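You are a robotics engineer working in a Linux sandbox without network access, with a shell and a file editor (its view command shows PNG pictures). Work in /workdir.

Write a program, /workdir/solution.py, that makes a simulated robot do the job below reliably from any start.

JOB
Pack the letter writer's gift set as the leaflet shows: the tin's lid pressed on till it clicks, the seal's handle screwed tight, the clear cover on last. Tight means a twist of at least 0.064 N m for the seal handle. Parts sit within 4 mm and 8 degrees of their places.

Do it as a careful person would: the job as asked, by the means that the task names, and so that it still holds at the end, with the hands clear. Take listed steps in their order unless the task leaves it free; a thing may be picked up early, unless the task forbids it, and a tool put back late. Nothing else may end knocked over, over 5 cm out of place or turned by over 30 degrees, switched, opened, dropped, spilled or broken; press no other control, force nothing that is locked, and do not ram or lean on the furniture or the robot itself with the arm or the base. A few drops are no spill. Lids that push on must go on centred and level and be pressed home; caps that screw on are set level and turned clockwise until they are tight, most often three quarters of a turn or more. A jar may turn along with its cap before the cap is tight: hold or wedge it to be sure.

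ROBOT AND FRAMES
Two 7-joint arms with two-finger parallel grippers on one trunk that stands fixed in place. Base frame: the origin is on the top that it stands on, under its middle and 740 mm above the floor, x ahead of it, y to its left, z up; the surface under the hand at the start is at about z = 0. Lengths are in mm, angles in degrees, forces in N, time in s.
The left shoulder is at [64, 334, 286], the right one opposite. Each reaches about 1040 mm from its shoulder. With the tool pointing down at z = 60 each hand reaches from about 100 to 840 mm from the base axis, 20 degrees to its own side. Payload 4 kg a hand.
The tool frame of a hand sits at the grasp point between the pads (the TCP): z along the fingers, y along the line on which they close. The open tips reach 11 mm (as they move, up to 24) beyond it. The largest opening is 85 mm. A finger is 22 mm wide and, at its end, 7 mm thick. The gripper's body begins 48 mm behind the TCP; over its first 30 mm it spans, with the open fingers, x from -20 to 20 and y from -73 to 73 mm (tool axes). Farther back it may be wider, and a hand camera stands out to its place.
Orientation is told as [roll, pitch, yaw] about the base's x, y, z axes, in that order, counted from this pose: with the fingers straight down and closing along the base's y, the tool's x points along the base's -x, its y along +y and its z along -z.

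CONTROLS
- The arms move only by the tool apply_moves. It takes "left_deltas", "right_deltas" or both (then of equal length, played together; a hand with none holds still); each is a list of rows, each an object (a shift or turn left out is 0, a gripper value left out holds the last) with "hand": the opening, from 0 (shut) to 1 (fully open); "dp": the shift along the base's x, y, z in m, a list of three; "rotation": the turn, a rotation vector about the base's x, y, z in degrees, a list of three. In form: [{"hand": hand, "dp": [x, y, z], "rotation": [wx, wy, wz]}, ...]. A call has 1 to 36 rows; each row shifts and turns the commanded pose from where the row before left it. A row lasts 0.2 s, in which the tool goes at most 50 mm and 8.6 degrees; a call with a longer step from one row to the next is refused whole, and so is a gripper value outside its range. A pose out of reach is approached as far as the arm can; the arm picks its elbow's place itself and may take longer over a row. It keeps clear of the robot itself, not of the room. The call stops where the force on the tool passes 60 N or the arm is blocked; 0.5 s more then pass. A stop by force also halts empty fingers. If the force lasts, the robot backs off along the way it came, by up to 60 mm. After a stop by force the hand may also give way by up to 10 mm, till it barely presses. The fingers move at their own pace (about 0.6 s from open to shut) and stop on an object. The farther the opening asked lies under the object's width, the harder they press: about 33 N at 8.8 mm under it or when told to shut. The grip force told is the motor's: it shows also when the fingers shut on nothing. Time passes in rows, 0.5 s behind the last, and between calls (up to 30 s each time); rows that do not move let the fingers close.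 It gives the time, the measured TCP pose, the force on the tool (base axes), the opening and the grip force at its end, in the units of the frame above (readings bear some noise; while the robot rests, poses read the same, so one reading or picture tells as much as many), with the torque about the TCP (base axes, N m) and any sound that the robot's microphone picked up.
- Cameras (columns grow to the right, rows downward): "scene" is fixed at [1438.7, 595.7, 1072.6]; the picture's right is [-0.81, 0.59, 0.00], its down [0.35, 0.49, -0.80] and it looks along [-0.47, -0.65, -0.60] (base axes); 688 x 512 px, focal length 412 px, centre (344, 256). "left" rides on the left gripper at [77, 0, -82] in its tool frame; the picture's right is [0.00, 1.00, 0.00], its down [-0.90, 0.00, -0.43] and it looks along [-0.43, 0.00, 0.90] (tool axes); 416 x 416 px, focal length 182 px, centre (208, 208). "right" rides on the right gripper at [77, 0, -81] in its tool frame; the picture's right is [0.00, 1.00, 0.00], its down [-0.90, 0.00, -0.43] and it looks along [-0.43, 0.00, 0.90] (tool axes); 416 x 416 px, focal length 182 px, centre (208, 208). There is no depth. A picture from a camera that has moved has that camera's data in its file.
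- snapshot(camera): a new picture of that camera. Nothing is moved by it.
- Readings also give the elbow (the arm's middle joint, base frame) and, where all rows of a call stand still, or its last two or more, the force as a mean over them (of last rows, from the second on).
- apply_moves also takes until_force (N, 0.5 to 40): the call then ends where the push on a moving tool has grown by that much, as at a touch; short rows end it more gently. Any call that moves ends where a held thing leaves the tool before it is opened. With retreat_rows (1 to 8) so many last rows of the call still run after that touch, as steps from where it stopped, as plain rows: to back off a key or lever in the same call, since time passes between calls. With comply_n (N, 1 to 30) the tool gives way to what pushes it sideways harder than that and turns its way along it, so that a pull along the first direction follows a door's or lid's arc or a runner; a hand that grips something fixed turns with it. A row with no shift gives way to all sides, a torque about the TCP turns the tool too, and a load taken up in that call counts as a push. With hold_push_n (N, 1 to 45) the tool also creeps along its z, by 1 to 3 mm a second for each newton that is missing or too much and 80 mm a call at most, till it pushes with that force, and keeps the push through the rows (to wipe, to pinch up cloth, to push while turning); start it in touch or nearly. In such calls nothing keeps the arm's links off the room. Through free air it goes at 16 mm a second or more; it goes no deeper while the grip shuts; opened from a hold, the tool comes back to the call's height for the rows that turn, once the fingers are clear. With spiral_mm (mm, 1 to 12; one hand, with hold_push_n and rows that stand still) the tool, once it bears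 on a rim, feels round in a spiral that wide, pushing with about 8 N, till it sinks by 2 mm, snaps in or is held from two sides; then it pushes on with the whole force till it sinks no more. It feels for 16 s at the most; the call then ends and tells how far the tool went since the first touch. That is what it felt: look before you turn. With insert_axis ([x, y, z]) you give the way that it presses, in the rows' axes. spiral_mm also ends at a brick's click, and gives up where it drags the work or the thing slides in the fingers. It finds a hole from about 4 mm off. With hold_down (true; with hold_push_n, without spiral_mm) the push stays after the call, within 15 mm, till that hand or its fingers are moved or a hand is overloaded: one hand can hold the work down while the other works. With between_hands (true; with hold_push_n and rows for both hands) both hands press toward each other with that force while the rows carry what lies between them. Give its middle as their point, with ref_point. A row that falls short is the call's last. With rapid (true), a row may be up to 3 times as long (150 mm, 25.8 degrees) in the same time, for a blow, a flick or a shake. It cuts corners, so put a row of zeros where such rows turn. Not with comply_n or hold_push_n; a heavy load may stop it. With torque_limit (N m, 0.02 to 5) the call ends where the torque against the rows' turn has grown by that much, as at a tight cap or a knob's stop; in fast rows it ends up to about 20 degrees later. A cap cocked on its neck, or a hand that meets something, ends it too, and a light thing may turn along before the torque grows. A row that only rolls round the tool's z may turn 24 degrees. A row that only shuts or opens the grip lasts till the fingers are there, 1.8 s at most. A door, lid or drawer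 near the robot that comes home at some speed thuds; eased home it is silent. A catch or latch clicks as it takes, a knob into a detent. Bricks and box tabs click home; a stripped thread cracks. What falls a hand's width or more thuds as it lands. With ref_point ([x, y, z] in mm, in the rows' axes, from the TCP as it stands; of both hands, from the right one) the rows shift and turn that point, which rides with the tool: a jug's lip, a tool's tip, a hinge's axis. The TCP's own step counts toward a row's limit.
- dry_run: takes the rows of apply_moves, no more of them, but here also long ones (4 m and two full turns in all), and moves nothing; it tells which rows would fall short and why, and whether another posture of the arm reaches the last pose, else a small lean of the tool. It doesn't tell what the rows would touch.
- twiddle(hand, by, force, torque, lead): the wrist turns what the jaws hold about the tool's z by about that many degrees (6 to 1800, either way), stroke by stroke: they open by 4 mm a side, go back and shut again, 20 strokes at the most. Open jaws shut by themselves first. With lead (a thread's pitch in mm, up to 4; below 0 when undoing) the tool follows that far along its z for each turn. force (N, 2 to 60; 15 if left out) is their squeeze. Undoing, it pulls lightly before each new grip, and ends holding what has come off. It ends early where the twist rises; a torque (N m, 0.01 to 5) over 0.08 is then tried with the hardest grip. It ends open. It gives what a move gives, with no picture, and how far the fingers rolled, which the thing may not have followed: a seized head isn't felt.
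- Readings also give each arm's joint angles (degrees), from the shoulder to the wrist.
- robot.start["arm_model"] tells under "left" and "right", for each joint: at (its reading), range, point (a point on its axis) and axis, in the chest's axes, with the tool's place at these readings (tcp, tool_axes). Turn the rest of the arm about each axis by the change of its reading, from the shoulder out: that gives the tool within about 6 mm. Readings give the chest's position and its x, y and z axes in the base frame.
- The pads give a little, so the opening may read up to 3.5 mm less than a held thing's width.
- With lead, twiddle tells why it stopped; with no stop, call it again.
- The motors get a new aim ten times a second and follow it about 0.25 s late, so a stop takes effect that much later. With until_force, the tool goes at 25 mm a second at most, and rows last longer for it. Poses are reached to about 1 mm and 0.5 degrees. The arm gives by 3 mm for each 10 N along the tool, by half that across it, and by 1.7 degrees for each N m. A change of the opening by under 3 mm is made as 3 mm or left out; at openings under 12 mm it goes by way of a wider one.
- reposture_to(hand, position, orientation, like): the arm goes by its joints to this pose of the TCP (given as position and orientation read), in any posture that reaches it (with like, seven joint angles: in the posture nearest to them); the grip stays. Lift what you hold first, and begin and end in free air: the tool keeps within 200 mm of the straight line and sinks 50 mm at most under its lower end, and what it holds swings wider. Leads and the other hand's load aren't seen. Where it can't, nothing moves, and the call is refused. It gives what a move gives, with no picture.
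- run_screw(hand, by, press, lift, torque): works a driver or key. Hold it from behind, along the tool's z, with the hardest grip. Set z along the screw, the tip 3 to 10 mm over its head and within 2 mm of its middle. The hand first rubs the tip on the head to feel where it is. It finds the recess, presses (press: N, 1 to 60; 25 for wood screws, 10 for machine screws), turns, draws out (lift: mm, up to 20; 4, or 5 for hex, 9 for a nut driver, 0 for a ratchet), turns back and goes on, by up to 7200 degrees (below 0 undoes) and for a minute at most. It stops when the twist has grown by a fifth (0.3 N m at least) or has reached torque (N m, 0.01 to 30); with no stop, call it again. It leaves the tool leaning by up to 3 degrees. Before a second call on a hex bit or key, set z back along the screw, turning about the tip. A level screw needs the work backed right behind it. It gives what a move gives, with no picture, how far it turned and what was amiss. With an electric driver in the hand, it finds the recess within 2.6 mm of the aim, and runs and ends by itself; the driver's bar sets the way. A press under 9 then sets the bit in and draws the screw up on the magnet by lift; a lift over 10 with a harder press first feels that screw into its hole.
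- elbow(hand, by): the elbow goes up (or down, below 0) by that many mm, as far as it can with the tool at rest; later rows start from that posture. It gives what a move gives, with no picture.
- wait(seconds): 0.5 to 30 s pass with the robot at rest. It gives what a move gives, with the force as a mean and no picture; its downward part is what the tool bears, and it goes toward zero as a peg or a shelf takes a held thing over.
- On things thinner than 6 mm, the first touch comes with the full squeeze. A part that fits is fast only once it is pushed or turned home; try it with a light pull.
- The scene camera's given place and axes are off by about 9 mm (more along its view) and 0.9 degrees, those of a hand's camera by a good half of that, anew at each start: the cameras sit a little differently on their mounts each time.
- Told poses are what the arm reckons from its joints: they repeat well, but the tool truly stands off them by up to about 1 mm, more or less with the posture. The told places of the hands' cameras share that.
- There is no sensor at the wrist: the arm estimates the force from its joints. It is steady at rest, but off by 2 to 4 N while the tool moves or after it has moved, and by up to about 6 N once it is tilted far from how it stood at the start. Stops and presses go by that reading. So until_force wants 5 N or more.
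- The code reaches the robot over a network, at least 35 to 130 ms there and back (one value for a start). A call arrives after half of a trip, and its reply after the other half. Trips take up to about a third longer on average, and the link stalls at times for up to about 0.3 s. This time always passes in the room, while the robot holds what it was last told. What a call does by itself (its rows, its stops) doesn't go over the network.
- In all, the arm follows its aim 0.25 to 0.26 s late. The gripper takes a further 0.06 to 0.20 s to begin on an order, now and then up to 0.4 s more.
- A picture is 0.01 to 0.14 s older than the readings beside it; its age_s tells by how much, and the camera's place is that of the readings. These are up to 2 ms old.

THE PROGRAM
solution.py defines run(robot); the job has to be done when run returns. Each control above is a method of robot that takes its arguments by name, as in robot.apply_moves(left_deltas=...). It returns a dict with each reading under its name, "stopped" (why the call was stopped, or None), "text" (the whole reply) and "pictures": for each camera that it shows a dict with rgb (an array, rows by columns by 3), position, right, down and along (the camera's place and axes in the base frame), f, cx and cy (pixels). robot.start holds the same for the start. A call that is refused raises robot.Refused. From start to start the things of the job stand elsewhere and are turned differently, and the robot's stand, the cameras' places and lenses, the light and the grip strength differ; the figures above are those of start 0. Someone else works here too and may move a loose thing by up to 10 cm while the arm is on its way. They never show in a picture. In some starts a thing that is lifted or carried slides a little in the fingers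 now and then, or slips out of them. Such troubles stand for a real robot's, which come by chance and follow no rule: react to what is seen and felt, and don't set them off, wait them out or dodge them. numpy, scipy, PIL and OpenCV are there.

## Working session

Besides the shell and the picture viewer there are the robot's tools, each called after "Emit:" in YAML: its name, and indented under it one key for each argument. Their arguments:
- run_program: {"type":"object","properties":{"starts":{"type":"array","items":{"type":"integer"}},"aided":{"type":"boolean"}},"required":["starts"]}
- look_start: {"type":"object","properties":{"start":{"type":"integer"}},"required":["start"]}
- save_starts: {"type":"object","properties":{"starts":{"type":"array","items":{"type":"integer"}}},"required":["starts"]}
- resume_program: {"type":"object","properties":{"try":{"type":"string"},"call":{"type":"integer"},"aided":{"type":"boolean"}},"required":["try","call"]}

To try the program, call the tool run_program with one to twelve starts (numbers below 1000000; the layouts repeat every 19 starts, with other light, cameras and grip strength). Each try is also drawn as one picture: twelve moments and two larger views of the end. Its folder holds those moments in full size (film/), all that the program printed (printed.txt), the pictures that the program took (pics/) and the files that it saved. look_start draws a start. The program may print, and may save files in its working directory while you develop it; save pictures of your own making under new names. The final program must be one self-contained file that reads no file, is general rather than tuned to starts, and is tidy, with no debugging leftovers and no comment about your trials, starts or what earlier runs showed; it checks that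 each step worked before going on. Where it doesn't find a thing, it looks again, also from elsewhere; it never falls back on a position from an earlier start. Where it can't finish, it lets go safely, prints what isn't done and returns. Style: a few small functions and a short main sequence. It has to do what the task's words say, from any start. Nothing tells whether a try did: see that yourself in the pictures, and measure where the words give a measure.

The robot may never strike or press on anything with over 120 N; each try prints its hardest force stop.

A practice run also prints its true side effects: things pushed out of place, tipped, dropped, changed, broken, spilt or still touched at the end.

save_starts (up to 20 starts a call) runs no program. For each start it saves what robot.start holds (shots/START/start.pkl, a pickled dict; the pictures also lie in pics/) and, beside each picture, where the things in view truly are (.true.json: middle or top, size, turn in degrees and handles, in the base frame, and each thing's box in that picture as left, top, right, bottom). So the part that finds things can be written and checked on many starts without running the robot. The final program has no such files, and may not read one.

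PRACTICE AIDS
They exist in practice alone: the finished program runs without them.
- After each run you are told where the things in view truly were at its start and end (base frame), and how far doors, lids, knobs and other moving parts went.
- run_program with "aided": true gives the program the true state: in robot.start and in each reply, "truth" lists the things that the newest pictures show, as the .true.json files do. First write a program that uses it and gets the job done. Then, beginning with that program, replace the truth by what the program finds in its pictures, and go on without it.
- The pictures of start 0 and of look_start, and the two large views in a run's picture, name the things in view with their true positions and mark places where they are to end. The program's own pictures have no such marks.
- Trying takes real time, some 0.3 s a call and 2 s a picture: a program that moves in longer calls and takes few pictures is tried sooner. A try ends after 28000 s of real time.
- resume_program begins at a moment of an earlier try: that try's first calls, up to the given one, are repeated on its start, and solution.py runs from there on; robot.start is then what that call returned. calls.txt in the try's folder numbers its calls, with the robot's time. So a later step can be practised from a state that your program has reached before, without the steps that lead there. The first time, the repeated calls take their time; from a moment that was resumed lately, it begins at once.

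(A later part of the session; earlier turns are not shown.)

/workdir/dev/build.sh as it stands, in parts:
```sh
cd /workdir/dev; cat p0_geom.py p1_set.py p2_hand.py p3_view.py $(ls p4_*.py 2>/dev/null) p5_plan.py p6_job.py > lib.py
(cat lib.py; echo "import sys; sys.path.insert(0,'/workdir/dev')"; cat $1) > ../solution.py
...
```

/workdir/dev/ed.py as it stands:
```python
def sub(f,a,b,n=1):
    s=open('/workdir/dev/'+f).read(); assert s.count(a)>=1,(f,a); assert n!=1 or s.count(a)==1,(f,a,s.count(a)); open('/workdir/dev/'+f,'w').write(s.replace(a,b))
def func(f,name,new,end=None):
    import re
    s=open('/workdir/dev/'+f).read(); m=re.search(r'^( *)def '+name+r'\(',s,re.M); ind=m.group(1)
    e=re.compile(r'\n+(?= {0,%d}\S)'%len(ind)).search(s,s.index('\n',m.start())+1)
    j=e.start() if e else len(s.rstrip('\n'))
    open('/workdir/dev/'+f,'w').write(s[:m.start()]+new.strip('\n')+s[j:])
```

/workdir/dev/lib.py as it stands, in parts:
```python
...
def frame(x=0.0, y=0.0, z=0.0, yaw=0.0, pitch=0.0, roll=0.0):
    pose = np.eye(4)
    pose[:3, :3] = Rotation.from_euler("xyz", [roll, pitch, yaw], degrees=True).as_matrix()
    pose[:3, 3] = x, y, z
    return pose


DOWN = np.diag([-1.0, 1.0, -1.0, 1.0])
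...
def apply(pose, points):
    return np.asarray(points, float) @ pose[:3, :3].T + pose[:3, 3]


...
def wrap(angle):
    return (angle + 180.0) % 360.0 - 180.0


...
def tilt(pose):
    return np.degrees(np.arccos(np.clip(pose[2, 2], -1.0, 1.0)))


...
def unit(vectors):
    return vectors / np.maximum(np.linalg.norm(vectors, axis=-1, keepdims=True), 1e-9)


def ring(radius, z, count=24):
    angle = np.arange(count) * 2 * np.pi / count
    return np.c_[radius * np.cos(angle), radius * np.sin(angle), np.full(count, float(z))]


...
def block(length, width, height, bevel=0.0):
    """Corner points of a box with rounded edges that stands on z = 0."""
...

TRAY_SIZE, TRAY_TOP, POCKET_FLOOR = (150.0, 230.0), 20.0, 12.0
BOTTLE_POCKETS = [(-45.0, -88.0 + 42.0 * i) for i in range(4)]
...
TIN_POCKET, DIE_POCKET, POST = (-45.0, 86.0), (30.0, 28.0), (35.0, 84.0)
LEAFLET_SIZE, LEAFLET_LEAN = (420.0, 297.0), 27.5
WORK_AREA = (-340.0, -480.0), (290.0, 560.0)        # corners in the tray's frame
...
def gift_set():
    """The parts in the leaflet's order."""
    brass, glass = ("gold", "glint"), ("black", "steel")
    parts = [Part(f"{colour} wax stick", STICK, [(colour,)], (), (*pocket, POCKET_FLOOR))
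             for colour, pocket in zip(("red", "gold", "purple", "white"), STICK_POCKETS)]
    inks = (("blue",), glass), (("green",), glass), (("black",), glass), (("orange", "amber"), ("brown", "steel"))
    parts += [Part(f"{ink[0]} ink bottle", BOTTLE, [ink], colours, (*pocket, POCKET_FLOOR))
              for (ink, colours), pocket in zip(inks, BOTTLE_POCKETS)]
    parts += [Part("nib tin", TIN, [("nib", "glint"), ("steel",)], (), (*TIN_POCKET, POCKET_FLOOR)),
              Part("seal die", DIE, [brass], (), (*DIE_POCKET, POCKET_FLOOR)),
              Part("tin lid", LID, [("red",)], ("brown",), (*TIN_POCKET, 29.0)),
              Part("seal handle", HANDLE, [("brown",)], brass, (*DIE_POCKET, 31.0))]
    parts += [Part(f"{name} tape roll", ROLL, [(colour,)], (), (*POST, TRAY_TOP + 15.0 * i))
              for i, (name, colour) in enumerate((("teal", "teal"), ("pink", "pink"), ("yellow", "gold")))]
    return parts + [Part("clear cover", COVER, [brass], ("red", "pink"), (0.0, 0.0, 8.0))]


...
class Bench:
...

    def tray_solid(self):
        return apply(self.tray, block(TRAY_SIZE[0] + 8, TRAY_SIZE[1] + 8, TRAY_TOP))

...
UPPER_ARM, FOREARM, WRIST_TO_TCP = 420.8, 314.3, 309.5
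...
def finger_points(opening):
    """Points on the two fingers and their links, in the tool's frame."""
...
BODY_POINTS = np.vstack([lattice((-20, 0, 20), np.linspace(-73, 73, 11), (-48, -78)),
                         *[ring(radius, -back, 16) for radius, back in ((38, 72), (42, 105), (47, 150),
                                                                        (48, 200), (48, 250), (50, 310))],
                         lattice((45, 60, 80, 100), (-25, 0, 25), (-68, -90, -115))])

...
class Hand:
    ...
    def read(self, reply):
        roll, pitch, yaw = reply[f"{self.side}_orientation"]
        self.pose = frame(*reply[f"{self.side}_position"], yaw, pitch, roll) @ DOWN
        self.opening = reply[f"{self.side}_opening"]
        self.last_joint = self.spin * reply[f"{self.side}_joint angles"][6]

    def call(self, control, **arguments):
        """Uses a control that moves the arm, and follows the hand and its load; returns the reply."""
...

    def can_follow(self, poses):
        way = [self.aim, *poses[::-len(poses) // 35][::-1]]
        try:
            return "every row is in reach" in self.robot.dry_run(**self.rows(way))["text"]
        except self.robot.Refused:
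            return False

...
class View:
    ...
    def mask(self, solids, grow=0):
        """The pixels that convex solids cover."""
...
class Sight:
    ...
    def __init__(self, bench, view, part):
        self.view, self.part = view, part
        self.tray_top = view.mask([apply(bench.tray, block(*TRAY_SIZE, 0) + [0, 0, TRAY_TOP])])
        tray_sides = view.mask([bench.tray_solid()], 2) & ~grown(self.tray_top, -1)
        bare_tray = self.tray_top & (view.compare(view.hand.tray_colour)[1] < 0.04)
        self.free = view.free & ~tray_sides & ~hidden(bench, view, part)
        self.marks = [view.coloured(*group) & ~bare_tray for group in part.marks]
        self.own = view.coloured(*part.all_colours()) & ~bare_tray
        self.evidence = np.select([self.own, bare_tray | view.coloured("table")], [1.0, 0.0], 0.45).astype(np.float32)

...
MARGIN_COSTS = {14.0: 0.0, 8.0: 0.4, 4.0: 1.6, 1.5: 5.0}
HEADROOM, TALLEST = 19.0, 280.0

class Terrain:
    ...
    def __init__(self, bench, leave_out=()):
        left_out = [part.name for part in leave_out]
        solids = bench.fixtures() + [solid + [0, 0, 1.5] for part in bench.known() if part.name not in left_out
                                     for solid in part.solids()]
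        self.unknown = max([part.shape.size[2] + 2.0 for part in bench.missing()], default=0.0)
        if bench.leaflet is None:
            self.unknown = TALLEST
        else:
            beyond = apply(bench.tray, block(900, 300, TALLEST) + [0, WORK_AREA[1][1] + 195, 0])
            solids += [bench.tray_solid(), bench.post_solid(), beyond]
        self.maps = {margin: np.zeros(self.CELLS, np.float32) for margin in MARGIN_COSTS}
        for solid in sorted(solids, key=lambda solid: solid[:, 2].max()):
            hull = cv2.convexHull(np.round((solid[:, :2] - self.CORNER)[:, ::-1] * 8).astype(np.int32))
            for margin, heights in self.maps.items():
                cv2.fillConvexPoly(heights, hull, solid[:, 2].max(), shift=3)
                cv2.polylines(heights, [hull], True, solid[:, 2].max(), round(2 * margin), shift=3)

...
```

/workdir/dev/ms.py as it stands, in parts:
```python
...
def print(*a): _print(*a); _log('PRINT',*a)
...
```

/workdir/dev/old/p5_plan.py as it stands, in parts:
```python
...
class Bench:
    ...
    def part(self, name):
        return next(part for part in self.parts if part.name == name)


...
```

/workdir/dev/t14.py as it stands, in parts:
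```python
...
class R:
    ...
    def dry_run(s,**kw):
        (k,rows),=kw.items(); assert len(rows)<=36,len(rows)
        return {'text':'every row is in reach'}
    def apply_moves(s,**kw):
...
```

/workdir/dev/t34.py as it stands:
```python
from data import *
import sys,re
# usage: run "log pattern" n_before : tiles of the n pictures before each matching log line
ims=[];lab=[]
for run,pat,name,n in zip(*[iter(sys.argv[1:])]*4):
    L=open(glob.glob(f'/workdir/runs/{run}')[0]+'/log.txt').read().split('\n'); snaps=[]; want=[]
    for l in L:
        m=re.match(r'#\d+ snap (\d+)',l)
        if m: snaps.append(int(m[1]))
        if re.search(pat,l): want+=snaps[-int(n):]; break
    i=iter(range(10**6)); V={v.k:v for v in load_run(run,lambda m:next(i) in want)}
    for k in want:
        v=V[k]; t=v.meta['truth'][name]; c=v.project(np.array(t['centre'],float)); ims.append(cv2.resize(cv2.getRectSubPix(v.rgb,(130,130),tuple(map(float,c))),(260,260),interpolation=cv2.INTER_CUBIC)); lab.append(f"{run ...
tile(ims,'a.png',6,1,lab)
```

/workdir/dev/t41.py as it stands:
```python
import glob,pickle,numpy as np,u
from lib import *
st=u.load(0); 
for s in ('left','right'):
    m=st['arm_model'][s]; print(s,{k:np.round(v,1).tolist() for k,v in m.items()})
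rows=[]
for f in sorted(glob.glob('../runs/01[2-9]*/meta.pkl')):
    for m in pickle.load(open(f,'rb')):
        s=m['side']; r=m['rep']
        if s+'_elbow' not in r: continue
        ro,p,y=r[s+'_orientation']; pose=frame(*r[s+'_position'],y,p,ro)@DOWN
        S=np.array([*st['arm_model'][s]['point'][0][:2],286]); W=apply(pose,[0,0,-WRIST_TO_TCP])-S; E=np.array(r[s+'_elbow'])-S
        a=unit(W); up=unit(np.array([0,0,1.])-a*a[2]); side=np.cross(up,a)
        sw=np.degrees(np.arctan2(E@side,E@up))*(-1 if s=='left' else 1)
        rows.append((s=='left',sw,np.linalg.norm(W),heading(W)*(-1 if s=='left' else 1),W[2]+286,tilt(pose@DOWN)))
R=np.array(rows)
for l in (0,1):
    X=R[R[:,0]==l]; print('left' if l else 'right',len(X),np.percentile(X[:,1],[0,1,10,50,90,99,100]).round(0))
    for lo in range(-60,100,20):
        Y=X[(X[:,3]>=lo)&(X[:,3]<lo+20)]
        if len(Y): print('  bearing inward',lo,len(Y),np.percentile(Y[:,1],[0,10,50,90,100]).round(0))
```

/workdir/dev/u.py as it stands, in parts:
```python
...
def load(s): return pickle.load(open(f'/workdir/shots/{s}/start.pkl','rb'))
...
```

```bash
cd /workdir/dev; sed -i 's/print(s,{k:np.round(v,1).tolist() for k,v in m.items()})/print(s,m)/' t41.py; python3 t41.py; ls ../runs/018_start18/pics/*.png | grep -v 000_ | sort -t/ -k5 -n | sed -n 101,103p
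cat > ../solution.py <<'E'
def run(robot):
    def go(dz,n,**k):
        r=robot.apply_moves(right_deltas=[{"dp":[0,0,dz/1000]}]*n,**k)
        print(dz,n,k,r['right_position'],r['right_wrist_force'],r['right_moment'],(r['stopped'] or '')[:20]); return r
    r=robot.dry_run(right_deltas=[{"dp":[0,0,0.01]}]); print(r)
    go(-5,4)
    for i in range(6): r=go(-2,1)
    robot.snapshot(camera='scene'); robot.snapshot(camera='right')
    for dz,n in ((-5.1,6),(-3.05,10),(-5.1,6)):
        r=go((54.2-r['right_position'][2])/2,2)
        r=go(dz,n,until_force=7.0)
        r=go((23.6-r['right_position'][2])/2,2,until_force=7.0)
    r=go(30,3)
    r=robot.elbow(hand='right',by=200); print(r['text'])
E
```

```text
left {'at': [41.79, 25.91, 69.2, 98.41, -25.26, 73.45, -147.08], 'range': [[-175.0, 175.0], [-126.0, 126.0], [-175.0, 175.0], [2.0, 145.0], [-175.0, 175.0], [-117.0, 117.0], [-175.0, 175.0]], 'point': [[60.0, 330.0, -128.3], [63.6, 334.0, 0.0], [136.4, 277.5, 189.3], [207.4, 211.0, 375.9], [377.5, 314.4, 313.9], [462.8, 369.5, 283.7], [462.9, 369.3, 116.2]], 'axis': [[0.0, 0.0, -1.0], [0.6664, 0.7456, 0.0], [0.3259, -0.2912, 0.8995], [-0.3904, 0.825, 0.4086], [0.8041, 0.5216, -0.2851], [-0.5444, 0.8389, -0.0005], [0.0001, -0.0005, -1.0]], 'slides': [False, False, False, False, False, False, False], 'tcp': [462.9, 369.2, -25.8], 'tool_axes': [[-1.0, -0.001, -0.0001], [-0.001, 1.0, -0.0005], [0.0001, -0.0005, -1.0]]}
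right {'at': [6.45, 22.59, -33.16, 85.22, 12.49, 75.82, 139.21], 'range': [[-175.0, 175.0], [-126.0, 126.0], [-175.0, 175.0], [2.0, 145.0], [-175.0, 175.0], [-117.0, 117.0], [-175.0, 175.0]], 'point': [[60.0, -330.0, -128.3], [60.6, -335.3, 0.0], [141.6, -332.6, 194.3], [218.1, -318.6, 389.8], [367.7, -181.9, 340.4], [445.6, -114.9, 314.6], [445.6, -114.5, 147.2]], 'axis': [[0.0, 0.0, 1.0], [-0.1124, 0.9937, 0.0], [-0.3817, -0.0432, -0.9233], [-0.5959, 0.7751, 0.2101], [-0.7359, -0.6318, 0.2436], [-0.6513, 0.7588, 0.0004], [-0.0008, -0.0013, 1.0]], 'slides': [False, False, False, False, False, False, False], 'tcp': [445.7, -114.3, 5.1], 'tool_axes': [[-1.0, 0.0025, -0.0008], [0.0025, 1.0, 0.0013], [0.0008, 0.0013, -1.0]]}
right 1693 [-68. -49. -32.  -6.  25.  56. 114.]
  bearing inward -40 4 [-1.  1. 15. 36. 41.]
  bearing inward -20 105 [-68. -14.   2.  23.  60.]
  bearing inward 0 269 [-62. -33.  -4.  19. 114.]
  bearing inward 20 599 [-57. -29.  -4.  29.  70.]
  bearing inward 40 449 [-55. -31.  -0.  31.  56.]
  bearing inward 60 241 [-54. -37. -19.   2.  54.]
  bearing inward 80 26 [-43. -36. -28. -13. -11.]
left 1572 [-111.  -67.  -28.    2.   21.   41.   63.]
  bearing inward -40 23 [-34.  -4.   5.  11.  15.]
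  bearing inward -20 140 [-58. -30.   1.  18.  33.]
  bearing inward 0 298 [-86. -16.   2.  23.  44.]
  bearing inward 20 517 [-111.  -29.    2.   25.   52.]
  bearing inward 40 552 [-98. -31.   2.  17.  63.]
  bearing inward 60 31 [-73. -17.  -1.  15.  44.]
  bearing inward 80 5 [-13. -12.  -8.  13.  13.]
../runs/018_start18/pics/521_right.png
../runs/018_start18/pics/525_right.png
../runs/018_start18/pics/536_left.png
```

Emit:
resume_program:
  try: "018_start18"
  call: 525

```text
start 18: the program crashed; ended at 679 s after 11 calls; force stops 0; side effects: gift set tin lid is still touched; picture: runs/019_start18/film.png
truly, at the start (base frame, mm): small blue ink bottle middle [547.0, 233.0, 23.0], turned 99.0 degrees; small green ink bottle middle [275.0, 341.0, 23.0], turned 127.0 degrees; small black ink bottle middle [530.0, 398.0, 23.0], turned 91.0 degrees; small orange ink bottle middle [600.0, 215.0, 23.0], turned 167.0 degrees; red wax stick middle [349.0, 205.0, 8.0], turned -20.0 degrees; gold wax stick middle [460.0, 478.0, 8.0], turned -77.0 degrees; purple wax stick middle [403.0, 356.0, 8.0], turned -112.0 degrees; white wax stick middle [577.0, 320.0, 8.0], turned 156.0 degrees; teal tape roll middle [579.0, -242.0, 8.0], turned -172.0 degrees; pink tape roll middle [553.0, -6.0, 8.0], turned -104.0 degrees; yellow tape roll middle [633.0, -370.0, 8.0], turned -53.0 degrees; nib tin middle [485.0, 311.0, 11.0], turned 80.0 degrees; seal die middle [542.0, 173.0, 12.0], turned -130.0 degrees; clear cover middle [427.0, -281.0, 46.0], turned 91.0 degrees; tin lid middle [602.0, 60.0, 5.0], turned -103.0 degrees; seal handle middle [618.0, 133.0, 12.0], turned -50.0 degrees
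truly, at the end (base frame, mm): small blue ink bottle middle [374.0, -90.0, 35.0], turned 90.0 degrees; small green ink bottle middle [374.0, -46.0, 35.0], turned 180.0 degrees; small black ink bottle middle [374.0, -4.0, 35.0], turned -1.0 degrees; small orange ink bottle middle [374.0, 37.0, 35.0], turned 90.0 degrees; red wax stick middle [448.0, -100.0, 20.0], turned 90.0 degrees; gold wax stick middle [449.0, -70.0, 20.0], turned -90.0 degrees; purple wax stick middle [449.0, -42.0, 20.0], turned -91.0 degrees; white wax stick middle [448.0, -13.0, 20.0], turned 90.0 degrees; teal tape roll middle [579.0, -242.0, 8.0], turned -172.0 degrees; pink tape roll middle [552.0, -7.0, 8.0], turned -104.0 degrees; yellow tape roll middle [633.0, -370.0, 8.0], turned -53.0 degrees; nib tin middle [374.0, 85.0, 23.0], turned -2.0 degrees; seal die middle [599.0, -93.0, 12.0], turned 0.0 degrees; clear cover middle [427.0, -281.0, 46.0], turned 91.0 degrees; tin lid middle [600.0, 59.0, 5.0], turned -103.0 degrees; seal handle middle [618.0, 133.0, 12.0], turned -50.0 degrees
{'stopped': None, 'text': 'every row is in reach', 'every row is in reach': '', 'pictures': {}}
-5 4 {} [434.7, -466.7, 319.6] [-0.3, 0.1, 0.2] [0.12, 0.06, -0.18] 
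-2 1 {} [435.2, -466.5, 318.6] [-1.2, -0.5, 0.4] [0.17, -0.07, -0.18] 
-2 1 {} [435.1, -466.6, 316.1] [-1.8, 0.1, 0.0] [0.08, -0.21, -0.11] 
-2 1 {} [435.0, -466.6, 314.1] [-1.1, 0.1, -0.6] [0.04, -0.1, 0.01] 
-2 1 {} [435.0, -466.5, 312.5] [-1.2, 1.6, -0.5] [-0.13, -0.12, 0.07] 
-2 1 {} [435.1, -466.4, 309.6] [-1.4, 1.5, -0.4] [-0.07, -0.14, -0.02] 
-2 1 {} [435.3, -466.7, 308.4] [-1.7, 1.2, 0.1] [-0.03, -0.27, -0.06] 
Traceback (most recent call last):
  File "solution.py", line 10, in run
    r=go((54.2-r['right_position'][2])/2,2)
  File "solution.py", line 3, in go
    r=robot.apply_moves(right_deltas=[{"dp":[0,0,dz/1000]}]*n,**k)
Refused: row 1 steps farther than a row can; nothing moved
```

```bash
cd /workdir/runs/018_start18; awk '$2>603 && $2<613' calls.txt; cat /workdir/solution.py
```

```text
473 603.1 s dry_run
474 604.5 s apply_moves
475 604.5 s snapshot
476 605.4 s dry_run
477 605.5 s dry_run
478 608.7 s apply_moves
479 608.7 s snapshot
480 610.8 s apply_moves
481 612.5 s apply_moves
def run(robot):
    def go(dz,n,**k):
        r=robot.apply_moves(right_deltas=[{"dp":[0,0,dz/1000]}]*n,**k)
        print(dz,n,k,r['right_position'],r['right_wrist_force'],r['right_moment'],(r['stopped'] or '')[:20]); return r
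    r=robot.dry_run(right_deltas=[{"dp":[0,0,0.01]}]); print(r)
    go(-5,4)
    for i in range(6): r=go(-2,1)
    robot.snapshot(camera='scene'); robot.snapshot(camera='right')
    for dz,n in ((-5.1,6),(-3.05,10),(-5.1,6)):
        r=go((54.2-r['right_position'][2])/2,2)
        r=go(dz,n,until_force=7.0)
        r=go((23.6-r['right_position'][2])/2,2,until_force=7.0)
    r=go(30,3)
    r=robot.elbow(hand='right',by=200); print(r['text'])
```

Emit:
resume_program:
  try: "018_start18"
  call: 479

```text
start 18: the program ran to its end; ended at 631 s after 21 calls; force stops 0; side effects: none; picture: runs/020_start18/film.png
truly, at the start (base frame, mm): small blue ink bottle middle [547.0, 233.0, 23.0], turned 99.0 degrees; small green ink bottle middle [275.0, 341.0, 23.0], turned 127.0 degrees; small black ink bottle middle [530.0, 398.0, 23.0], turned 91.0 degrees; small orange ink bottle middle [600.0, 215.0, 23.0], turned 167.0 degrees; red wax stick middle [349.0, 205.0, 8.0], turned -20.0 degrees; gold wax stick middle [460.0, 478.0, 8.0], turned -77.0 degrees; purple wax stick middle [403.0, 356.0, 8.0], turned -112.0 degrees; white wax stick middle [577.0, 320.0, 8.0], turned 156.0 degrees; teal tape roll middle [579.0, -242.0, 8.0], turned -172.0 degrees; pink tape roll middle [553.0, -6.0, 8.0], turned -104.0 degrees; yellow tape roll middle [633.0, -370.0, 8.0], turned -53.0 degrees; nib tin middle [485.0, 311.0, 11.0], turned 80.0 degrees; seal die middle [542.0, 173.0, 12.0], turned -130.0 degrees; clear cover middle [427.0, -281.0, 46.0], turned 91.0 degrees; tin lid middle [602.0, 60.0, 5.0], turned -103.0 degrees; seal handle middle [618.0, 133.0, 12.0], turned -50.0 degrees
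truly, at the end (base frame, mm): small blue ink bottle middle [374.0, -89.0, 35.0], turned 90.0 degrees; small green ink bottle middle [374.0, -46.0, 35.0], turned 180.0 degrees; small black ink bottle middle [374.0, -4.0, 35.0], turned -1.0 degrees; small orange ink bottle middle [373.0, 37.0, 35.0], turned 90.0 degrees; red wax stick middle [448.0, -100.0, 20.0], turned 90.0 degrees; gold wax stick middle [448.0, -70.0, 20.0], turned -90.0 degrees; purple wax stick middle [449.0, -42.0, 20.0], turned -91.0 degrees; white wax stick middle [448.0, -13.0, 20.0], turned 90.0 degrees; teal tape roll middle [579.0, -242.0, 8.0], turned -172.0 degrees; pink tape roll middle [552.0, -7.0, 8.0], turned -104.0 degrees; yellow tape roll middle [633.0, -370.0, 8.0], turned -53.0 degrees; nib tin middle [374.0, 85.0, 23.0], turned -2.0 degrees; seal die middle [599.0, -93.0, 12.0], turned 0.0 degrees; clear cover middle [427.0, -281.0, 46.0], turned 91.0 degrees; tin lid middle [602.0, 60.0, 5.0], turned -103.0 degrees; seal handle middle [618.0, 133.0, 12.0], turned -50.0 degrees
{'stopped': None, 'text': 'every row is in reach', 'every row is in reach': '', 'pictures': {}}
-5 4 {} [583.7, -93.8, 33.7] [-1.7, 0.5, -1.3] [-0.08, -0.29, -0.28] 
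-2 1 {} [583.6, -93.6, 31.5] [-1.2, 0.3, -0.5] [-0.04, -0.13, -0.23] 
-2 1 {} [583.8, -93.7, 29.8] [-0.4, 0.9, 0.4] [-0.06, 0.01, -0.31] 
-2 1 {} [584.0, -93.5, 29.0] [-0.9, 0.9, 3.5] [-0.07, 0.26, -0.26] 
-2 1 {} [584.2, -93.4, 28.3] [-0.8, 0.7, 6.4] [-0.05, 0.6, -0.23] 
-2 1 {} [584.6, -93.5, 27.7] [-0.5, 0.4, 8.5] [-0.08, 0.76, -0.25] 
-2 1 {} [584.0, -93.4, 26.9] [0.3, 0.1, 11.3] [-0.06, 1.08, -0.22] 
13.650000000000002 2 {} [583.5, -93.5, 49.4] [-1.3, 0.9, -1.3] [-0.08, -0.2, -0.24] 
-5.1 6 {'until_force': 7.0} [584.1, -93.1, 30.0] [-1.8, -0.2, 0.0] [0.04, -0.17, -0.12] stopped in row 6 (ri
-3.1999999999999993 2 {'until_force': 7.0} [584.3, -93.2, 29.3] [-1.1, 0.1, 0.6] [0.05, 0.1, -0.12] stopped in row 2 (ri
12.450000000000001 2 {} [582.9, -93.8, 54.2] [-1.1, 0.9, 0.4] [-0.17, -0.14, -0.29] 
-3.05 10 {'until_force': 7.0} [584.2, -93.6, 28.9] [-0.2, -1.1, 0.6] [0.25, -0.03, 0.12] stopped in row 10 (r
-2.6499999999999986 2 {'until_force': 7.0} [583.9, -93.3, 28.1] [-1.3, -0.7, 1.3] [0.27, 0.02, -0.05] stopped in row 2 (ri
13.05 2 {} [583.3, -93.6, 54.1] [-1.7, -0.1, 0.3] [0.07, -0.22, -0.17] 
-5.1 6 {'until_force': 7.0} [584.4, -93.6, 28.9] [-1.5, -0.1, 0.4] [0.16, -0.11, -0.04] stopped in row 6 (ri
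-2.6499999999999986 2 {'until_force': 7.0} [584.2, -93.6, 28.8] [-0.3, -0.5, 1.2] [0.03, 0.06, 0.0] stopped in row 2 (ri
30 3 {} [583.2, -93.6, 119.2] [-0.7, 0.8, 1.4] [-0.01, 0.06, -0.25] 
clock: 630.8
left_position: [435.4, 466.6, 339.6]
left_orientation: [-0.2, -0.2, -160.0]
left_wrist_force: [0.8, -0.5, 0.0]
left_moment: [-0.17, 0.02, -0.03]
left_opening: 39.5
left_gripper_force: 0.0
left_joint angles: [30.1, 21.0, 71.9, 88.0, -19.8, 85.6, 22.3]
left_elbow: [200.8, 260.0, 676.0]
right_position: [583.6, -93.5, 118.7]
right_orientation: [-0.5, 60.0, -180.0]
right_wrist_force: [-1.8, 0.2, -0.3]
right_moment: [-0.02, -0.18, 0.11]
right_opening: 34.0
right_gripper_force: 0.0
right_joint angles: [49.5, 45.0, 10.0, 126.3, -43.1, -48.5, 0.9]
right_elbow: [258.0, -107.2, 582.9]
right hand out of reach, approached as far as the arm can: row 1
chest position: [-0.0, -0.1, 285.9]
chest axes: [[1.0, 0.0, 0.0], [0.0, 1.0, 0.0], [0.0, 0.0, 1.0]]
```

```bash
cd /workdir/dev; cp old/v20.py ../solution.py; cat > t42.py <<'E'
import glob,re,numpy as np,ast
from lib import *
rows=[]
for f in sorted(glob.glob('../runs/01[3-8]*/log.txt')):
    prev={}
    for l in open(f):
        m=re.match(r"#\d+ \[.*?\] (\w+) (left|right) n=(\d+) .*p=(\[.*?\]) o=(\[.*?\]) .* q=(\[.*?\])",l)
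        if not m: continue
        s=m[2]; p,o,q=(np.array(ast.literal_eval(m[i]),float) for i in (4,5,6)); sg=1 if s=='right' else -1
        pose=frame(*p,o[2],o[1],o[0])@DOWN; S=np.array([60,-330*sg,286]); W=apply(pose,[0,0,-WRIST_TO_TCP])-S
        b,e=np.radians([sg*q[0],q[1]]); E=420.8*np.array([np.sin(e)*np.cos(b),np.sin(e)*np.sin(b),np.cos(e)])
        a=unit(W); up=unit(np.array([0,0,1.])-a*a[2]); side=np.cross(up,a); sw=sg*np.degrees(np.arctan2(E@side,E@up))
        lean=tilt(pose@DOWN)
        if s in prev: rows.append((sw,wrap(sw-prev[s][0]),max(lean,prev[s][1]),int(m[3]),prev[s][0],W[2]+286,E[2]+286))
        prev[s]=sw,lean
R=np.array(rows); R=R[R[:,3]>3]
for lo,hi in ((0,5),(5,20),(20,35),(35,52),(52,70)):
    X=R[(R[:,2]>=lo)&(R[:,2]<hi)]; print(lo,hi,len(X),'swivel',np.percentile(X[:,0],[0,2,50,98,100]).round(0),'drift',np.percentile(X[:,1],[0,2,10,50,90,98,100]).round(0),'wrist z min',X[:,5].min().round(),'elbow min',X[:,6].min().round())
    X=X[abs(X[:,4])<15]; print('    from upright',len(X),np.percentile(X[:,0],[0,2,10,50,90,98,100]).round(0))
E
python3 t42.py; cat t14.py
```

```text
0 5 3783 swivel [-113.  -56.    2.   43.  112.] drift [-65. -22. -11.   0.  12.  21.  73.] wrist z min 332.0 elbow min 352.0
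    from upright 2304 [-54. -25. -12.   2.  13.  23.  42.]
5 20 160 swivel [-60. -56.  -5.  38.  44.] drift [-23. -17. -11.   0.  12.  19.  33.] wrist z min 320.0 elbow min 409.0
    from upright 80 [-29. -20. -12.   0.  12.  23.  28.]
20 35 85 swivel [-46. -38.   6.  42.  45.] drift [-31. -26. -10.   0.  12.  28.  42.] wrist z min 283.0 elbow min 381.0
    from upright 38 [-38. -22. -10.   2.  15.  21.  21.]
35 52 132 swivel [-69. -62.  -3.  54.  63.] drift [-75. -58. -36.  -0.  33.  49.  77.] wrist z min 227.0 elbow min 373.0
    from upright 44 [-69. -59. -44.  -1.  36.  49.  55.]
52 70 71 swivel [-87. -77.  16.  74.  83.] drift [-93. -65. -53.  -0.  51.  77.  91.] wrist z min 160.0 elbow min 242.0
    from upright 11 [-64. -61. -49. -11.  59.  63.  63.]
from data import *
import time,pickle,sys,lib,copy
T=pickle.load(open('trays.pkl','rb'))
class R:
    class Refused(Exception): pass
    def __init__(s,st):
        s.start=st; s.rep={k:v for k,v in st.items() if k not in('pictures','arm_model')}; s.rep['text']=''; s.rows=0; s.calls=0; s.hands={}
    def dry_run(s,**kw):
        (k,rows),=kw.items(); assert len(rows)<=36,len(rows)
        return {'text':'every row is in reach'}
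    def apply_moves(s,**kw):
        k=[k for k in kw if 'deltas' in k][0]; side=k.split('_')[0]; h=s.hands[side]; P=h.pose.copy(); assert 1<=len(kw[k])<=36
        q=h.last_joint; 
        for r in kw[k]:
            assert np.linalg.norm(r['dp'])<=0.05 and np.linalg.norm(r['rotation'])<=8.6,r
            P[:3,3]+=np.array(r['dp'])*1000; P[:3,:3]=Rotation.from_rotvec(r['rotation'],degrees=True).as_matrix()@P[:3,:3]
            q=q+wrap(h.polar(P)[3]-q); assert abs(q)<172,q
        s.rows+=len(kw[k]); s.calls+=1
        y,p,r_=tool_angles(P); s.rep[side+'_position']=P[:3,3].tolist(); s.rep[side+'_orientation']=[r_,p,y]; s.rep[side+'_joint angles']=[0]*6+[q*h.spin]
        s.rep[side+'_opening']=max(kw[k][-1]['hand']*85,getattr(s,'w',0))
        s.rep[side+"_gripper_force"]=30; s.rep["stopped"]=None; return dict(s.rep)
Hand.look=lambda s:None
for s in map(int,sys.argv[1:]):
    st=u.load(s); r=R(st); b=Bench([Hand(r,k) for k in ('left','right')]); r.hands={h.side:h for h in b.hands}; t=time.time()
    h=b.hands[1]; v=View(st['pictures']['right'],h); b.tray=frame(T[s][0],T[s][1],0,T[s][3]); h.table_colour=table_colour([v],b.tray); b.leaflet=find_leaflet([v],b.tray)
    out=[]
    for hand in b.hands:
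        outward = heading(b.tray[:3, 3] - hand.shoulder) + 180.0
        yaws = outward + np.sign(hand.last_joint) * np.array([100, 35, -30, -95])
        spots = apply(b.tray, np.multiply(CALIBRATION, [1, -np.sign(hand.shoulder[1]), 1]))
        out.append([(round(hand.pose[2,3]),round(hand.last_joint)) for _ in looks(b,spots,[hand],yaws)])
    out.append(len(list(looks(b,apply(b.tray,OVERVIEW))))); out.append(r.rows)
    print(s,*out,round(time.time()-t,1))
    tr={k.replace('small ',''):v for k,v in u.truth(s).items()}
    for p in b.parts:
        if p.name in tr: p.pose=tpose(tr[p.name],p)
        else: print('  no truth',p.name)
    for p in b.parts:
        if p.pose is None: continue
        for att in range(4):
            t=time.time(); r0=r.rows
            try:
                plan=plan_move(b,p); t1=time.time()-t
                e=p.middle(); look_at(b,e,150 if p.shape is COVER else 75+e[2],[plan.hand],tool_angles(plan.grasp)[0]); zl=plan.hand.pose[2,3]-e[2]
                plan=plan_move(b,p,[plan.hand]); hand=plan.hand
                hand.jaws=plan.width+10; tips = apply(plan.grasp, finger_points(plan.width))[:, 2].min()
                travel(b, hand, shifted(plan.grasp, z=np.vstack(p.solids())[:, 2].max() + 8 - tips)); hand.feel(plan.grasp); r.w=plan.width; hand.grip(plan.width-9)
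                cr=Terrain(b,[p]).cramp(hand,plan.grasp,plan.width+10); q0=hand.last_joint
                hold=inv(plan.grasp)@p.pose; hand.load=Load(p,plan.width,hold); carry(b,hand,plan.target); end=plan.target@inv(hold); end=over_tray(end,plan.width) if plan.direct else end; hand.feel(end); r.w=0
                cr2=Terrain(b,[p,*b.beneath(p)]).cramp(hand,end,plan.width+6)
                let_go(b,hand); p.pose=plan.target; p.packed=plan.direct
                if not plan.direct and p.shape is not HANDLE or cr>1 or cr2>5.1 or abs(tool_angles(plan.grasp)[1])>1 and plan.direct or zl>120 and p.shape is not COVER or plan.width==70 or p.shape is HANDLE and not plan.direct:
                    print(f'   {p.name[:12]:12} {hand.side[0]} w={plan.width} direct={plan.direct} lean={tool_angles(plan.grasp)[1]:.0f}/{tool_angles(end)[1]:.0f} q={q0:.0f}/{hand.last_joint:.0f} cramp={cr}/{cr2} zl={zl:.0f} rows={r.rows-r0} t={t1:.1f}/{time.time()-t:.1f}')
                if plan.direct: break
            except Trouble as e:
                import traceback; traceback.print_exc(limit=2); print('   FAIL',p.name,e,p.pose[:3,3].round(0)); print(plan.hand.side,tool_angles(plan.grasp),plan.grasp[:3,3],np.linalg.norm(plan.hand.wrist(plan.grasp)),plan.hand.polar(plan.hand.aim),plan.hand.polar(plan.grasp)); p.pose=b.place(p); p.packed=True; break
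    print('   total rows',r.rows,'calls',r.calls)
```

```bash
cd /workdir/runs; awk '/PRINT DROP seal die/{f=1} f' 018_start6/log.txt | grep -v "dry.*every row" | cut -c1-330 | tail -22; echo; awk '/PRINT DROP seal die/{f=1} f{print; n++} n>32{exit}' 018_start14/log.txt | grep -v "dry.*every row" | cut -c1-250; grep -B3 "fingers missed" 018_start14/log.txt | grep -E "op=" | cut -c1-170;  cd ../dev; python3 t34.py 018_start14 "fingers missed" "seal die" 4 018_start6 "did not get there" "seal die" 4
```

```text
#339 [704|992] apply left n=6 {'until_force': 7.0} p=[521.7, -54.2, 32.0] o=[0.0, 40.0, 25.3] F=[0.3, -1.4, -1.4] op=34.3 g=0.0 q=[25, 78, 0, 32, -30, 98, 133] 
   felt [ 0.1 -0.1  0.5]
#340 [706|993] apply left n=1  p=[521.8, -54.1, 31.9] o=[0.1, 40.0, 25.4] F=[0.5, -1.8, -1.2] op=24.0 g=28.5 q=[25, 78, 0, 32, -30, 98, 133] 
   hold [-4.5  0.  18. ]
#341 [714|1008] apply left n=36  p=[381.5, -74.3, 109.3] o=[0.1, 51.9, 133.1] F=[1.8, -0.6, -1.5] op=24.0 g=29.6 q=[75, 41, 26, 140, -174, 49, 158] 
#342 [716|1011] apply left n=16  p=[415.1, 16.5, 95.2] o=[0.0, 55.0, 161.7] F=[1.7, -0.4, -0.3] op=24.0 g=28.7 q=[104, 62, 60, 143, -175, 41, 113] 
PRINT seal die: the left hand did not get there (it fell short)
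Traceback (most recent call last):
  File "solution.py", line 1529, in run
    try: _run(_R['r'])
         ~~~~^^^^^^^^^
  File "solution.py", line 1471, in run
    pack(bench, part)
    ~~~~^^^^^^^^^^^^^
  File "solution.py", line 1455, in pack
    free_hands(bench)
    ~~~~~~~~~~^^^^^^^
  File "solution.py", line 1425, in free_hands
    hand.feel(shifted(hand.aim, z=-hand.load.part.pose[2, 3] - 3))
                                   ~~~~~~~~~~~~~~~~~~~^^^^^^
TypeError: 'NoneType' object is not subscriptable


PRINT DROP seal die [86. 38. 39.]
#292 [590|808] apply left n=7  p=[495.6, 35.6, 69.5] o=[-0.1, 0.1, 128.3] F=[-1.3, 0.4, 0.5] op=29.3 g=0.1 q=[49, 46, 26, 89, -24, 51, 37] 
#293 [590|809] apply left n=1  p=[495.8, 35.7, 69.4] o=[-0.1, 0.1, 128.5] F=[-1.2, 0.1, 0.6] op=29.3 g=0.1 q=[49, 46, 26, 89, -24, 51, 37] 
PRINT seal die: dropped on purpose
#294 [591|810] apply left n=1  p=[495.8, 35.7, 69.3] o=[-0.1, 0.1, 128.5] F=[-1.1, 0.2, 0.5] op=35.3 g=0.1 q=[49, 46, 26, 89, -24, 51, 37] 
#295 [592|811] apply left n=1  p=[495.7, 36.3, 92.5] o=[-0.1, 0.1, 128.6] F=[-1.4, 0.7, 0.9] op=35.3 g=0.0 q=[50, 44, 27, 88, -23, 54, 36] 
#296 [595|814] apply left n=10  p=[487.1, 25.7, 118.7] o=[0.0, -0.2, 51.0] F=[-0.9, 1.5, 0.9] op=85.2 g=0.1 q=[40, 40, 8, 86, -6, 55, 98] 
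#297 snap 89 left round
#298 [598|818] apply left n=12  p=[506.2, 27.5, 118.6] o=[-0.2, -0.1, 146.4] F=[-1.0, 1.1, 0.2] op=85.2 g=0.1 q=[52, 44, 33, 83, -25, 60, 19] 
#299 snap 90 left round
#300 [602|823] apply left n=14  p=[436.0, 466.9, 340.7] o=[0.3, 0.1, -160.1] F=[-0.7, 0.2, -0.7] op=85.2 g=0.0 q=[23, 17, 59, 88, -15, 84, 17] 
#301 [606|827] apply right n=16  p=[497.2, 49.1, 118.6] o=[0.0, 0.1, -98.7] F=[-0.9, 0.2, -1.2] op=85.2 g=0.0 q=[34, 47, -13, 72, 11, 62, 33] 
#302 snap 91 right round
   tray True [419.4, -0.7] 0.1 load None
SEARCH ; seal die ROUND 3 [496.0, 36.0, 51.0] ([0.8, 0.3, 0.5, 3.4], 17) ('true', [96.0, 40.0, 16.0], 17, 'fit tilt', 20) False
PLAN seal die right w 24 26 direct False [135. -30.   0.] [525.8  29.1  41. ]
#303 [616|843] apply right n=19  p=[525.4, 28.9, 62.3] o=[0.4, -30.0, 134.4] F=[-1.0, 0.2, 0.6] op=35.5 g=0.0 q=[24, 59, 2, 63, -31, 72, -55] 
#304 snap 92 right sighted
   like 0.85 shown 0.46
   still True ([0.8, 0.3, 0.5, 3.4], 17)
#305 [618|846] apply right n=4 {'until_force': 7.0} p=[525.3, 29.2, 40.4] o=[0.4, -30.0, 134.4] F=[-2.2, -0.8, -0.3] op=35.5 g=0.0 q=[24, 61, 2, 64, -32, 71, -54] 
   felt [-0.5  0.1 -0.6]
#306 [619|847] apply right n=1  p=[525.7, 28.7, 41.2] o=[-0.2, -30.1, 134.7] F=[0.3, 1.9, 0.4] op=14.9 g=0.1 q=[24, 61, 2, 64, -32, 70, -53] 
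PRINT seal die: the fingers missed it
#307 [620|849] apply right n=1  p=[525.7, 28.7, 41.0] o=[-0.1, -30.1, 134.7] F=[-0.2, 2.1, -0.4] op=20.9 g=0.0 q=[24, 61, 2, 64, -32, 70, -53] 
#308 [621|850] apply right n=2  p=[525.9, 29.2, 96.0] o=[-0.2, -30.0, 134.6] F=[-0.9, 0.3, -0.5] op=20.9 g=0.0 q=[24, 56, 2, 63, -31, 75, -56] 
#305 [618|846] apply right n=4 {'until_force': 7.0} p=[525.3, 29.2, 40.4] o=[0.4, -30.0, 134.4] F=[-2.2, -0.8, -0.3] op=35.5 g=0.0 q=[24, 61, 2, 64, -32, 71, -54] 
#306 [619|847] apply right n=1  p=[525.7, 28.7, 41.2] o=[-0.2, -30.1, 134.7] F=[0.3, 1.9, 0.4] op=14.9 g=0.1 q=[24, 61, 2, 64, -32, 70, -53] 
#327 [679|924] apply right n=4 {'until_force': 7.0} p=[522.0, 37.2, 43.2] o=[0.0, -15.1, 144.5] F=[-0.8, 1.2, -0.2] op=34.8 g=0.0 q=[33, 57, 5, 66, -20, 65, -56] 
#328 [680|926] apply right n=1  p=[522.2, 36.8, 44.2] o=[0.0, -15.1, 144.5] F=[-0.2, 1.1, 2.2] op=14.9 g=0.0 q=[33, 57, 5, 66, -20, 65, -56] 
#341 [713|964] apply right n=4 {'until_force': 7.0} p=[528.3, 30.7, 41.0] o=[-0.1, 30.0, -38.2] F=[-1.1, 0.7, -1.8] op=34.3 g=0.1 q=[9, 70, -40, 56, 10, 73, 108] 
#342 [714|965] apply right n=1  p=[528.3, 30.7, 41.1] o=[0.0, 30.0, -38.2] F=[-1.1, 0.7, -1.7] op=15.1 g=0.1 q=[9, 70, -40, 56, 10, 73, 108] 
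#364 [780|1040] apply left n=4 {'until_force': 7.0} p=[522.9, 35.2, 43.0] o=[-0.1, -15.0, 144.3] F=[-1.6, 0.3, 0.4] op=34.8 g=0.0 q=[51, 64, 42, 64, -34, 80, 24] 
#365 [781|1042] apply left n=1  p=[523.4, 35.9, 43.2] o=[-0.1, -15.0, 144.3] F=[-2.4, 0.1, 1.4] op=11.3 g=0.0 q=[51, 64, 42, 64, -34, 80, 24] stopped in row 1 (left hand)
```

View /workdir/pics/a.png

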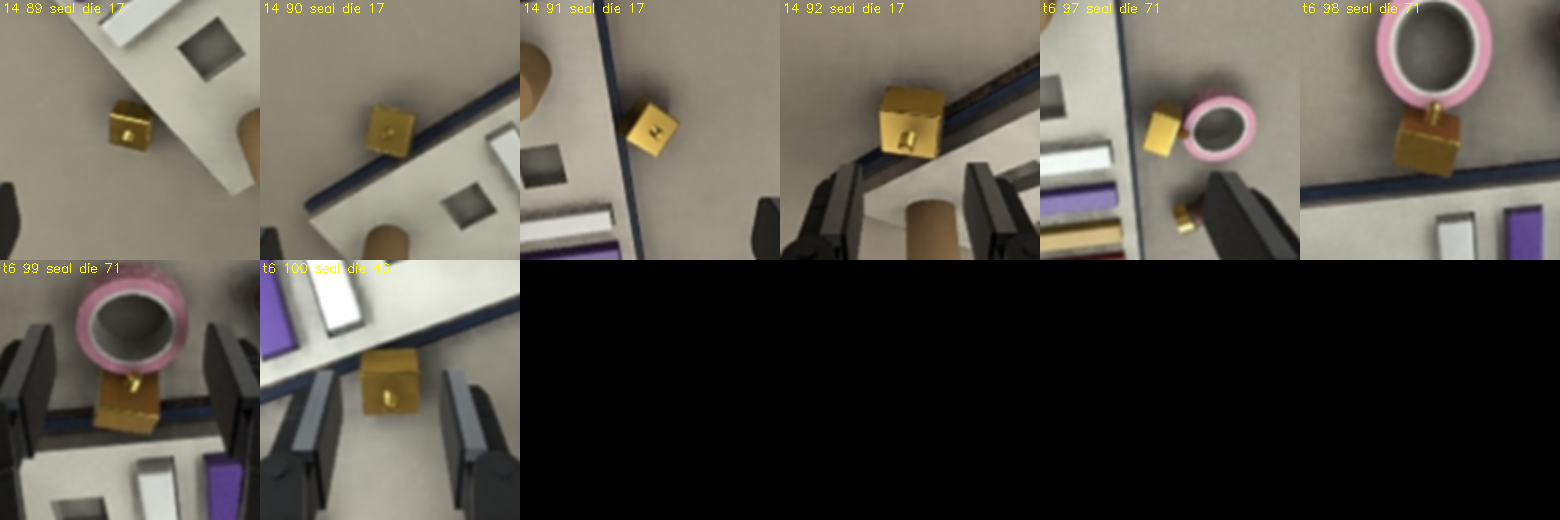

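```bash
cd /workdir/dev; cp lib.py lib_old.py; python3 - <<'E'
from ed import *
sub('p2_hand.py','''                         *[ring(radius, -back, 16) for radius, back in ((38, 72), (42, 105), (47, 150),
                                                                        (48, 200), (48, 250), (50, 310))],
''','''                         *[ring(54, -back, 16) for back in (74, 105, 150, 200, 250, 310)],
''')
func('p2_hand.py','hull','''
    def forearm(self, pose):
        """Points under the forearm, for as far as the elbow may drift aside: the farther, the more the tool leans."""
        wrist = self.wrist(pose)
        reach = np.linalg.norm(wrist)
        bend = np.arccos(np.clip((FOREARM ** 2 + reach ** 2 - UPPER_ARM ** 2) / (2 * FOREARM * reach), -1, 1))
        rise = bend - np.arcsin(wrist[2] / reach)
        drifts = Rotation.from_rotvec(np.outer((-1, 0, 1), unit(wrist)) * (25 + 0.7 * tilt(pose @ DOWN)), degrees=True)
        to_elbows = drifts.apply(np.r_[-np.cos(rise) * unit(wrist[:2]), np.sin(rise)])
        middles = self.shoulder + wrist + np.kron([[60], [130], [200], [270]], to_elbows)
        return (middles[middles[:, 2] < TALLEST + 80, None] + ring(55, -40, 8)).reshape(-1, 3)

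    def hull(self, pose, opening):
        """Points on the fingers, the gripper's body and the forearm."""
        return np.vstack([apply(pose, finger_points(round(opening))), apply(pose, BODY_POINTS) - [0, 0, 5], self.forearm(pose)])
''')
sub('p2_hand.py','''        self.last_joint = self.spin''','''        self.elbow = np.array(reply[f"{self.side}_elbow"]) - self.shoulder
        self.last_joint = self.spin''')
sub('p2_hand.py','''    def can_follow(self''','''    def lift_elbow(self):
        """Brings the elbow back up if it has drifted aside."""
        if abs(unit(np.cross(self.wrist(self.pose), [0, 0, 1])) @ self.elbow) > 90:
            self.call("elbow", hand=self.side, by=250)

    def can_follow(self''')
sub('p5_plan.py','HEADROOM, TALLEST = 19.0, 280.0','HEADROOM = 19.0')
sub('p1_set.py','LEAFLET_SIZE, LEAFLET_LEAN = (420.0, 297.0), 27.5','LEAFLET_SIZE, LEAFLET_LEAN, TALLEST = (420.0, 297.0), 27.5, 280.0')
sub('p1_set.py','TRAY_SIZE, TRAY_TOP, POCKET_FLOOR = (150.0, 230.0), 20.0, 12.0','TRAY_SIZE, TRAY_TOP, POCKET_FLOOR, LEDGE = (150.0, 230.0), 20.0, 12.0, 8.0')
sub('p1_set.py','(0.0, 0.0, 8.0))]','(0.0, 0.0, LEDGE))]')
func('p1_set.py','tray_solid','''
    def tray_solids(self):
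        return [apply(self.tray, block(*np.add(TRAY_SIZE, wider), height)) for wider, height in ((10, LEDGE), (2, TRAY_TOP))]
''')
sub('p4_parts.py','view.mask([bench.tray_solid()], 2)','view.mask(bench.tray_solids(), 2)')
sub('p5_plan.py','[bench.tray_solid(), bench','[*bench.tray_solids(), bench')
sub('p6_job.py','''-hand.load.part.pose[2, 3] - 3))''','''-(hand.aim @ hand.load.hold)[2, 3] - 3))''')
E
grep -n "follow(\|can_follow\|make_way" p5_plan.py p6_job.py; grep -n tray_solid *.py | grep -v "^lib\|^p[0-9]"
```

```text
p5_plan.py:67:def make_way(bench, hand=None):
p5_plan.py:71:            follow(other, Terrain(bench).routes(other, other.aim, other.home))
p5_plan.py:74:def follow(hand, routes):
p5_plan.py:75:    way = next(filter(hand.can_follow, routes), None)
p5_plan.py:82:    make_way(bench, hand)
p5_plan.py:83:    follow(hand, Terrain(bench).routes(hand, hand.aim, goal))
p5_plan.py:90:    follow(hand, terrain.routes(hand, hand.aim, goal, hand.load))
p5_plan.py:102:        make_way(bench, hand)
p5_plan.py:103:        way = next(filter(hand.can_follow, terrain.routes(hand, hand.aim, pose)[:2]), None)
p5_plan.py:182:    make_way(bench, hand)
p5_plan.py:185:    return bool(there and onward) and hand.can_follow(there[0] + onward[0])
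p6_job.py:314:        make_way(bench)
t12.py:10:        hide=[s for q in b.parts if q.pose is not None for s in (q.solids() if q.shape is not COVER else q.solids()[:2])]+b.tray_solids()[1:]
t12.py:18:            s=Sight(v,p,b.tray_solids()[1:] if p.name.startswith('teal') else [],max(TRAY_TOP-p.place[2],0)); P=min([A@frame(yaw=y) for y in (0,90,180,270)][::2 if p.shape.turns==2 else 1],key=lambda P:0)
t6.py:8:    m=cv2.resize((v.free&~v.mask(b.fixtures()+b.tray_solids(),2)).astype(np.uint8),None,fx=1.5,fy=1.5)>0; im[~m]=im[~m]*.6
t9.py:9:        allm=v.mask([s for p in b.parts if p.pose is not None for s in p.solids()]+b.fixtures()+b.tray_solids(),5)
```

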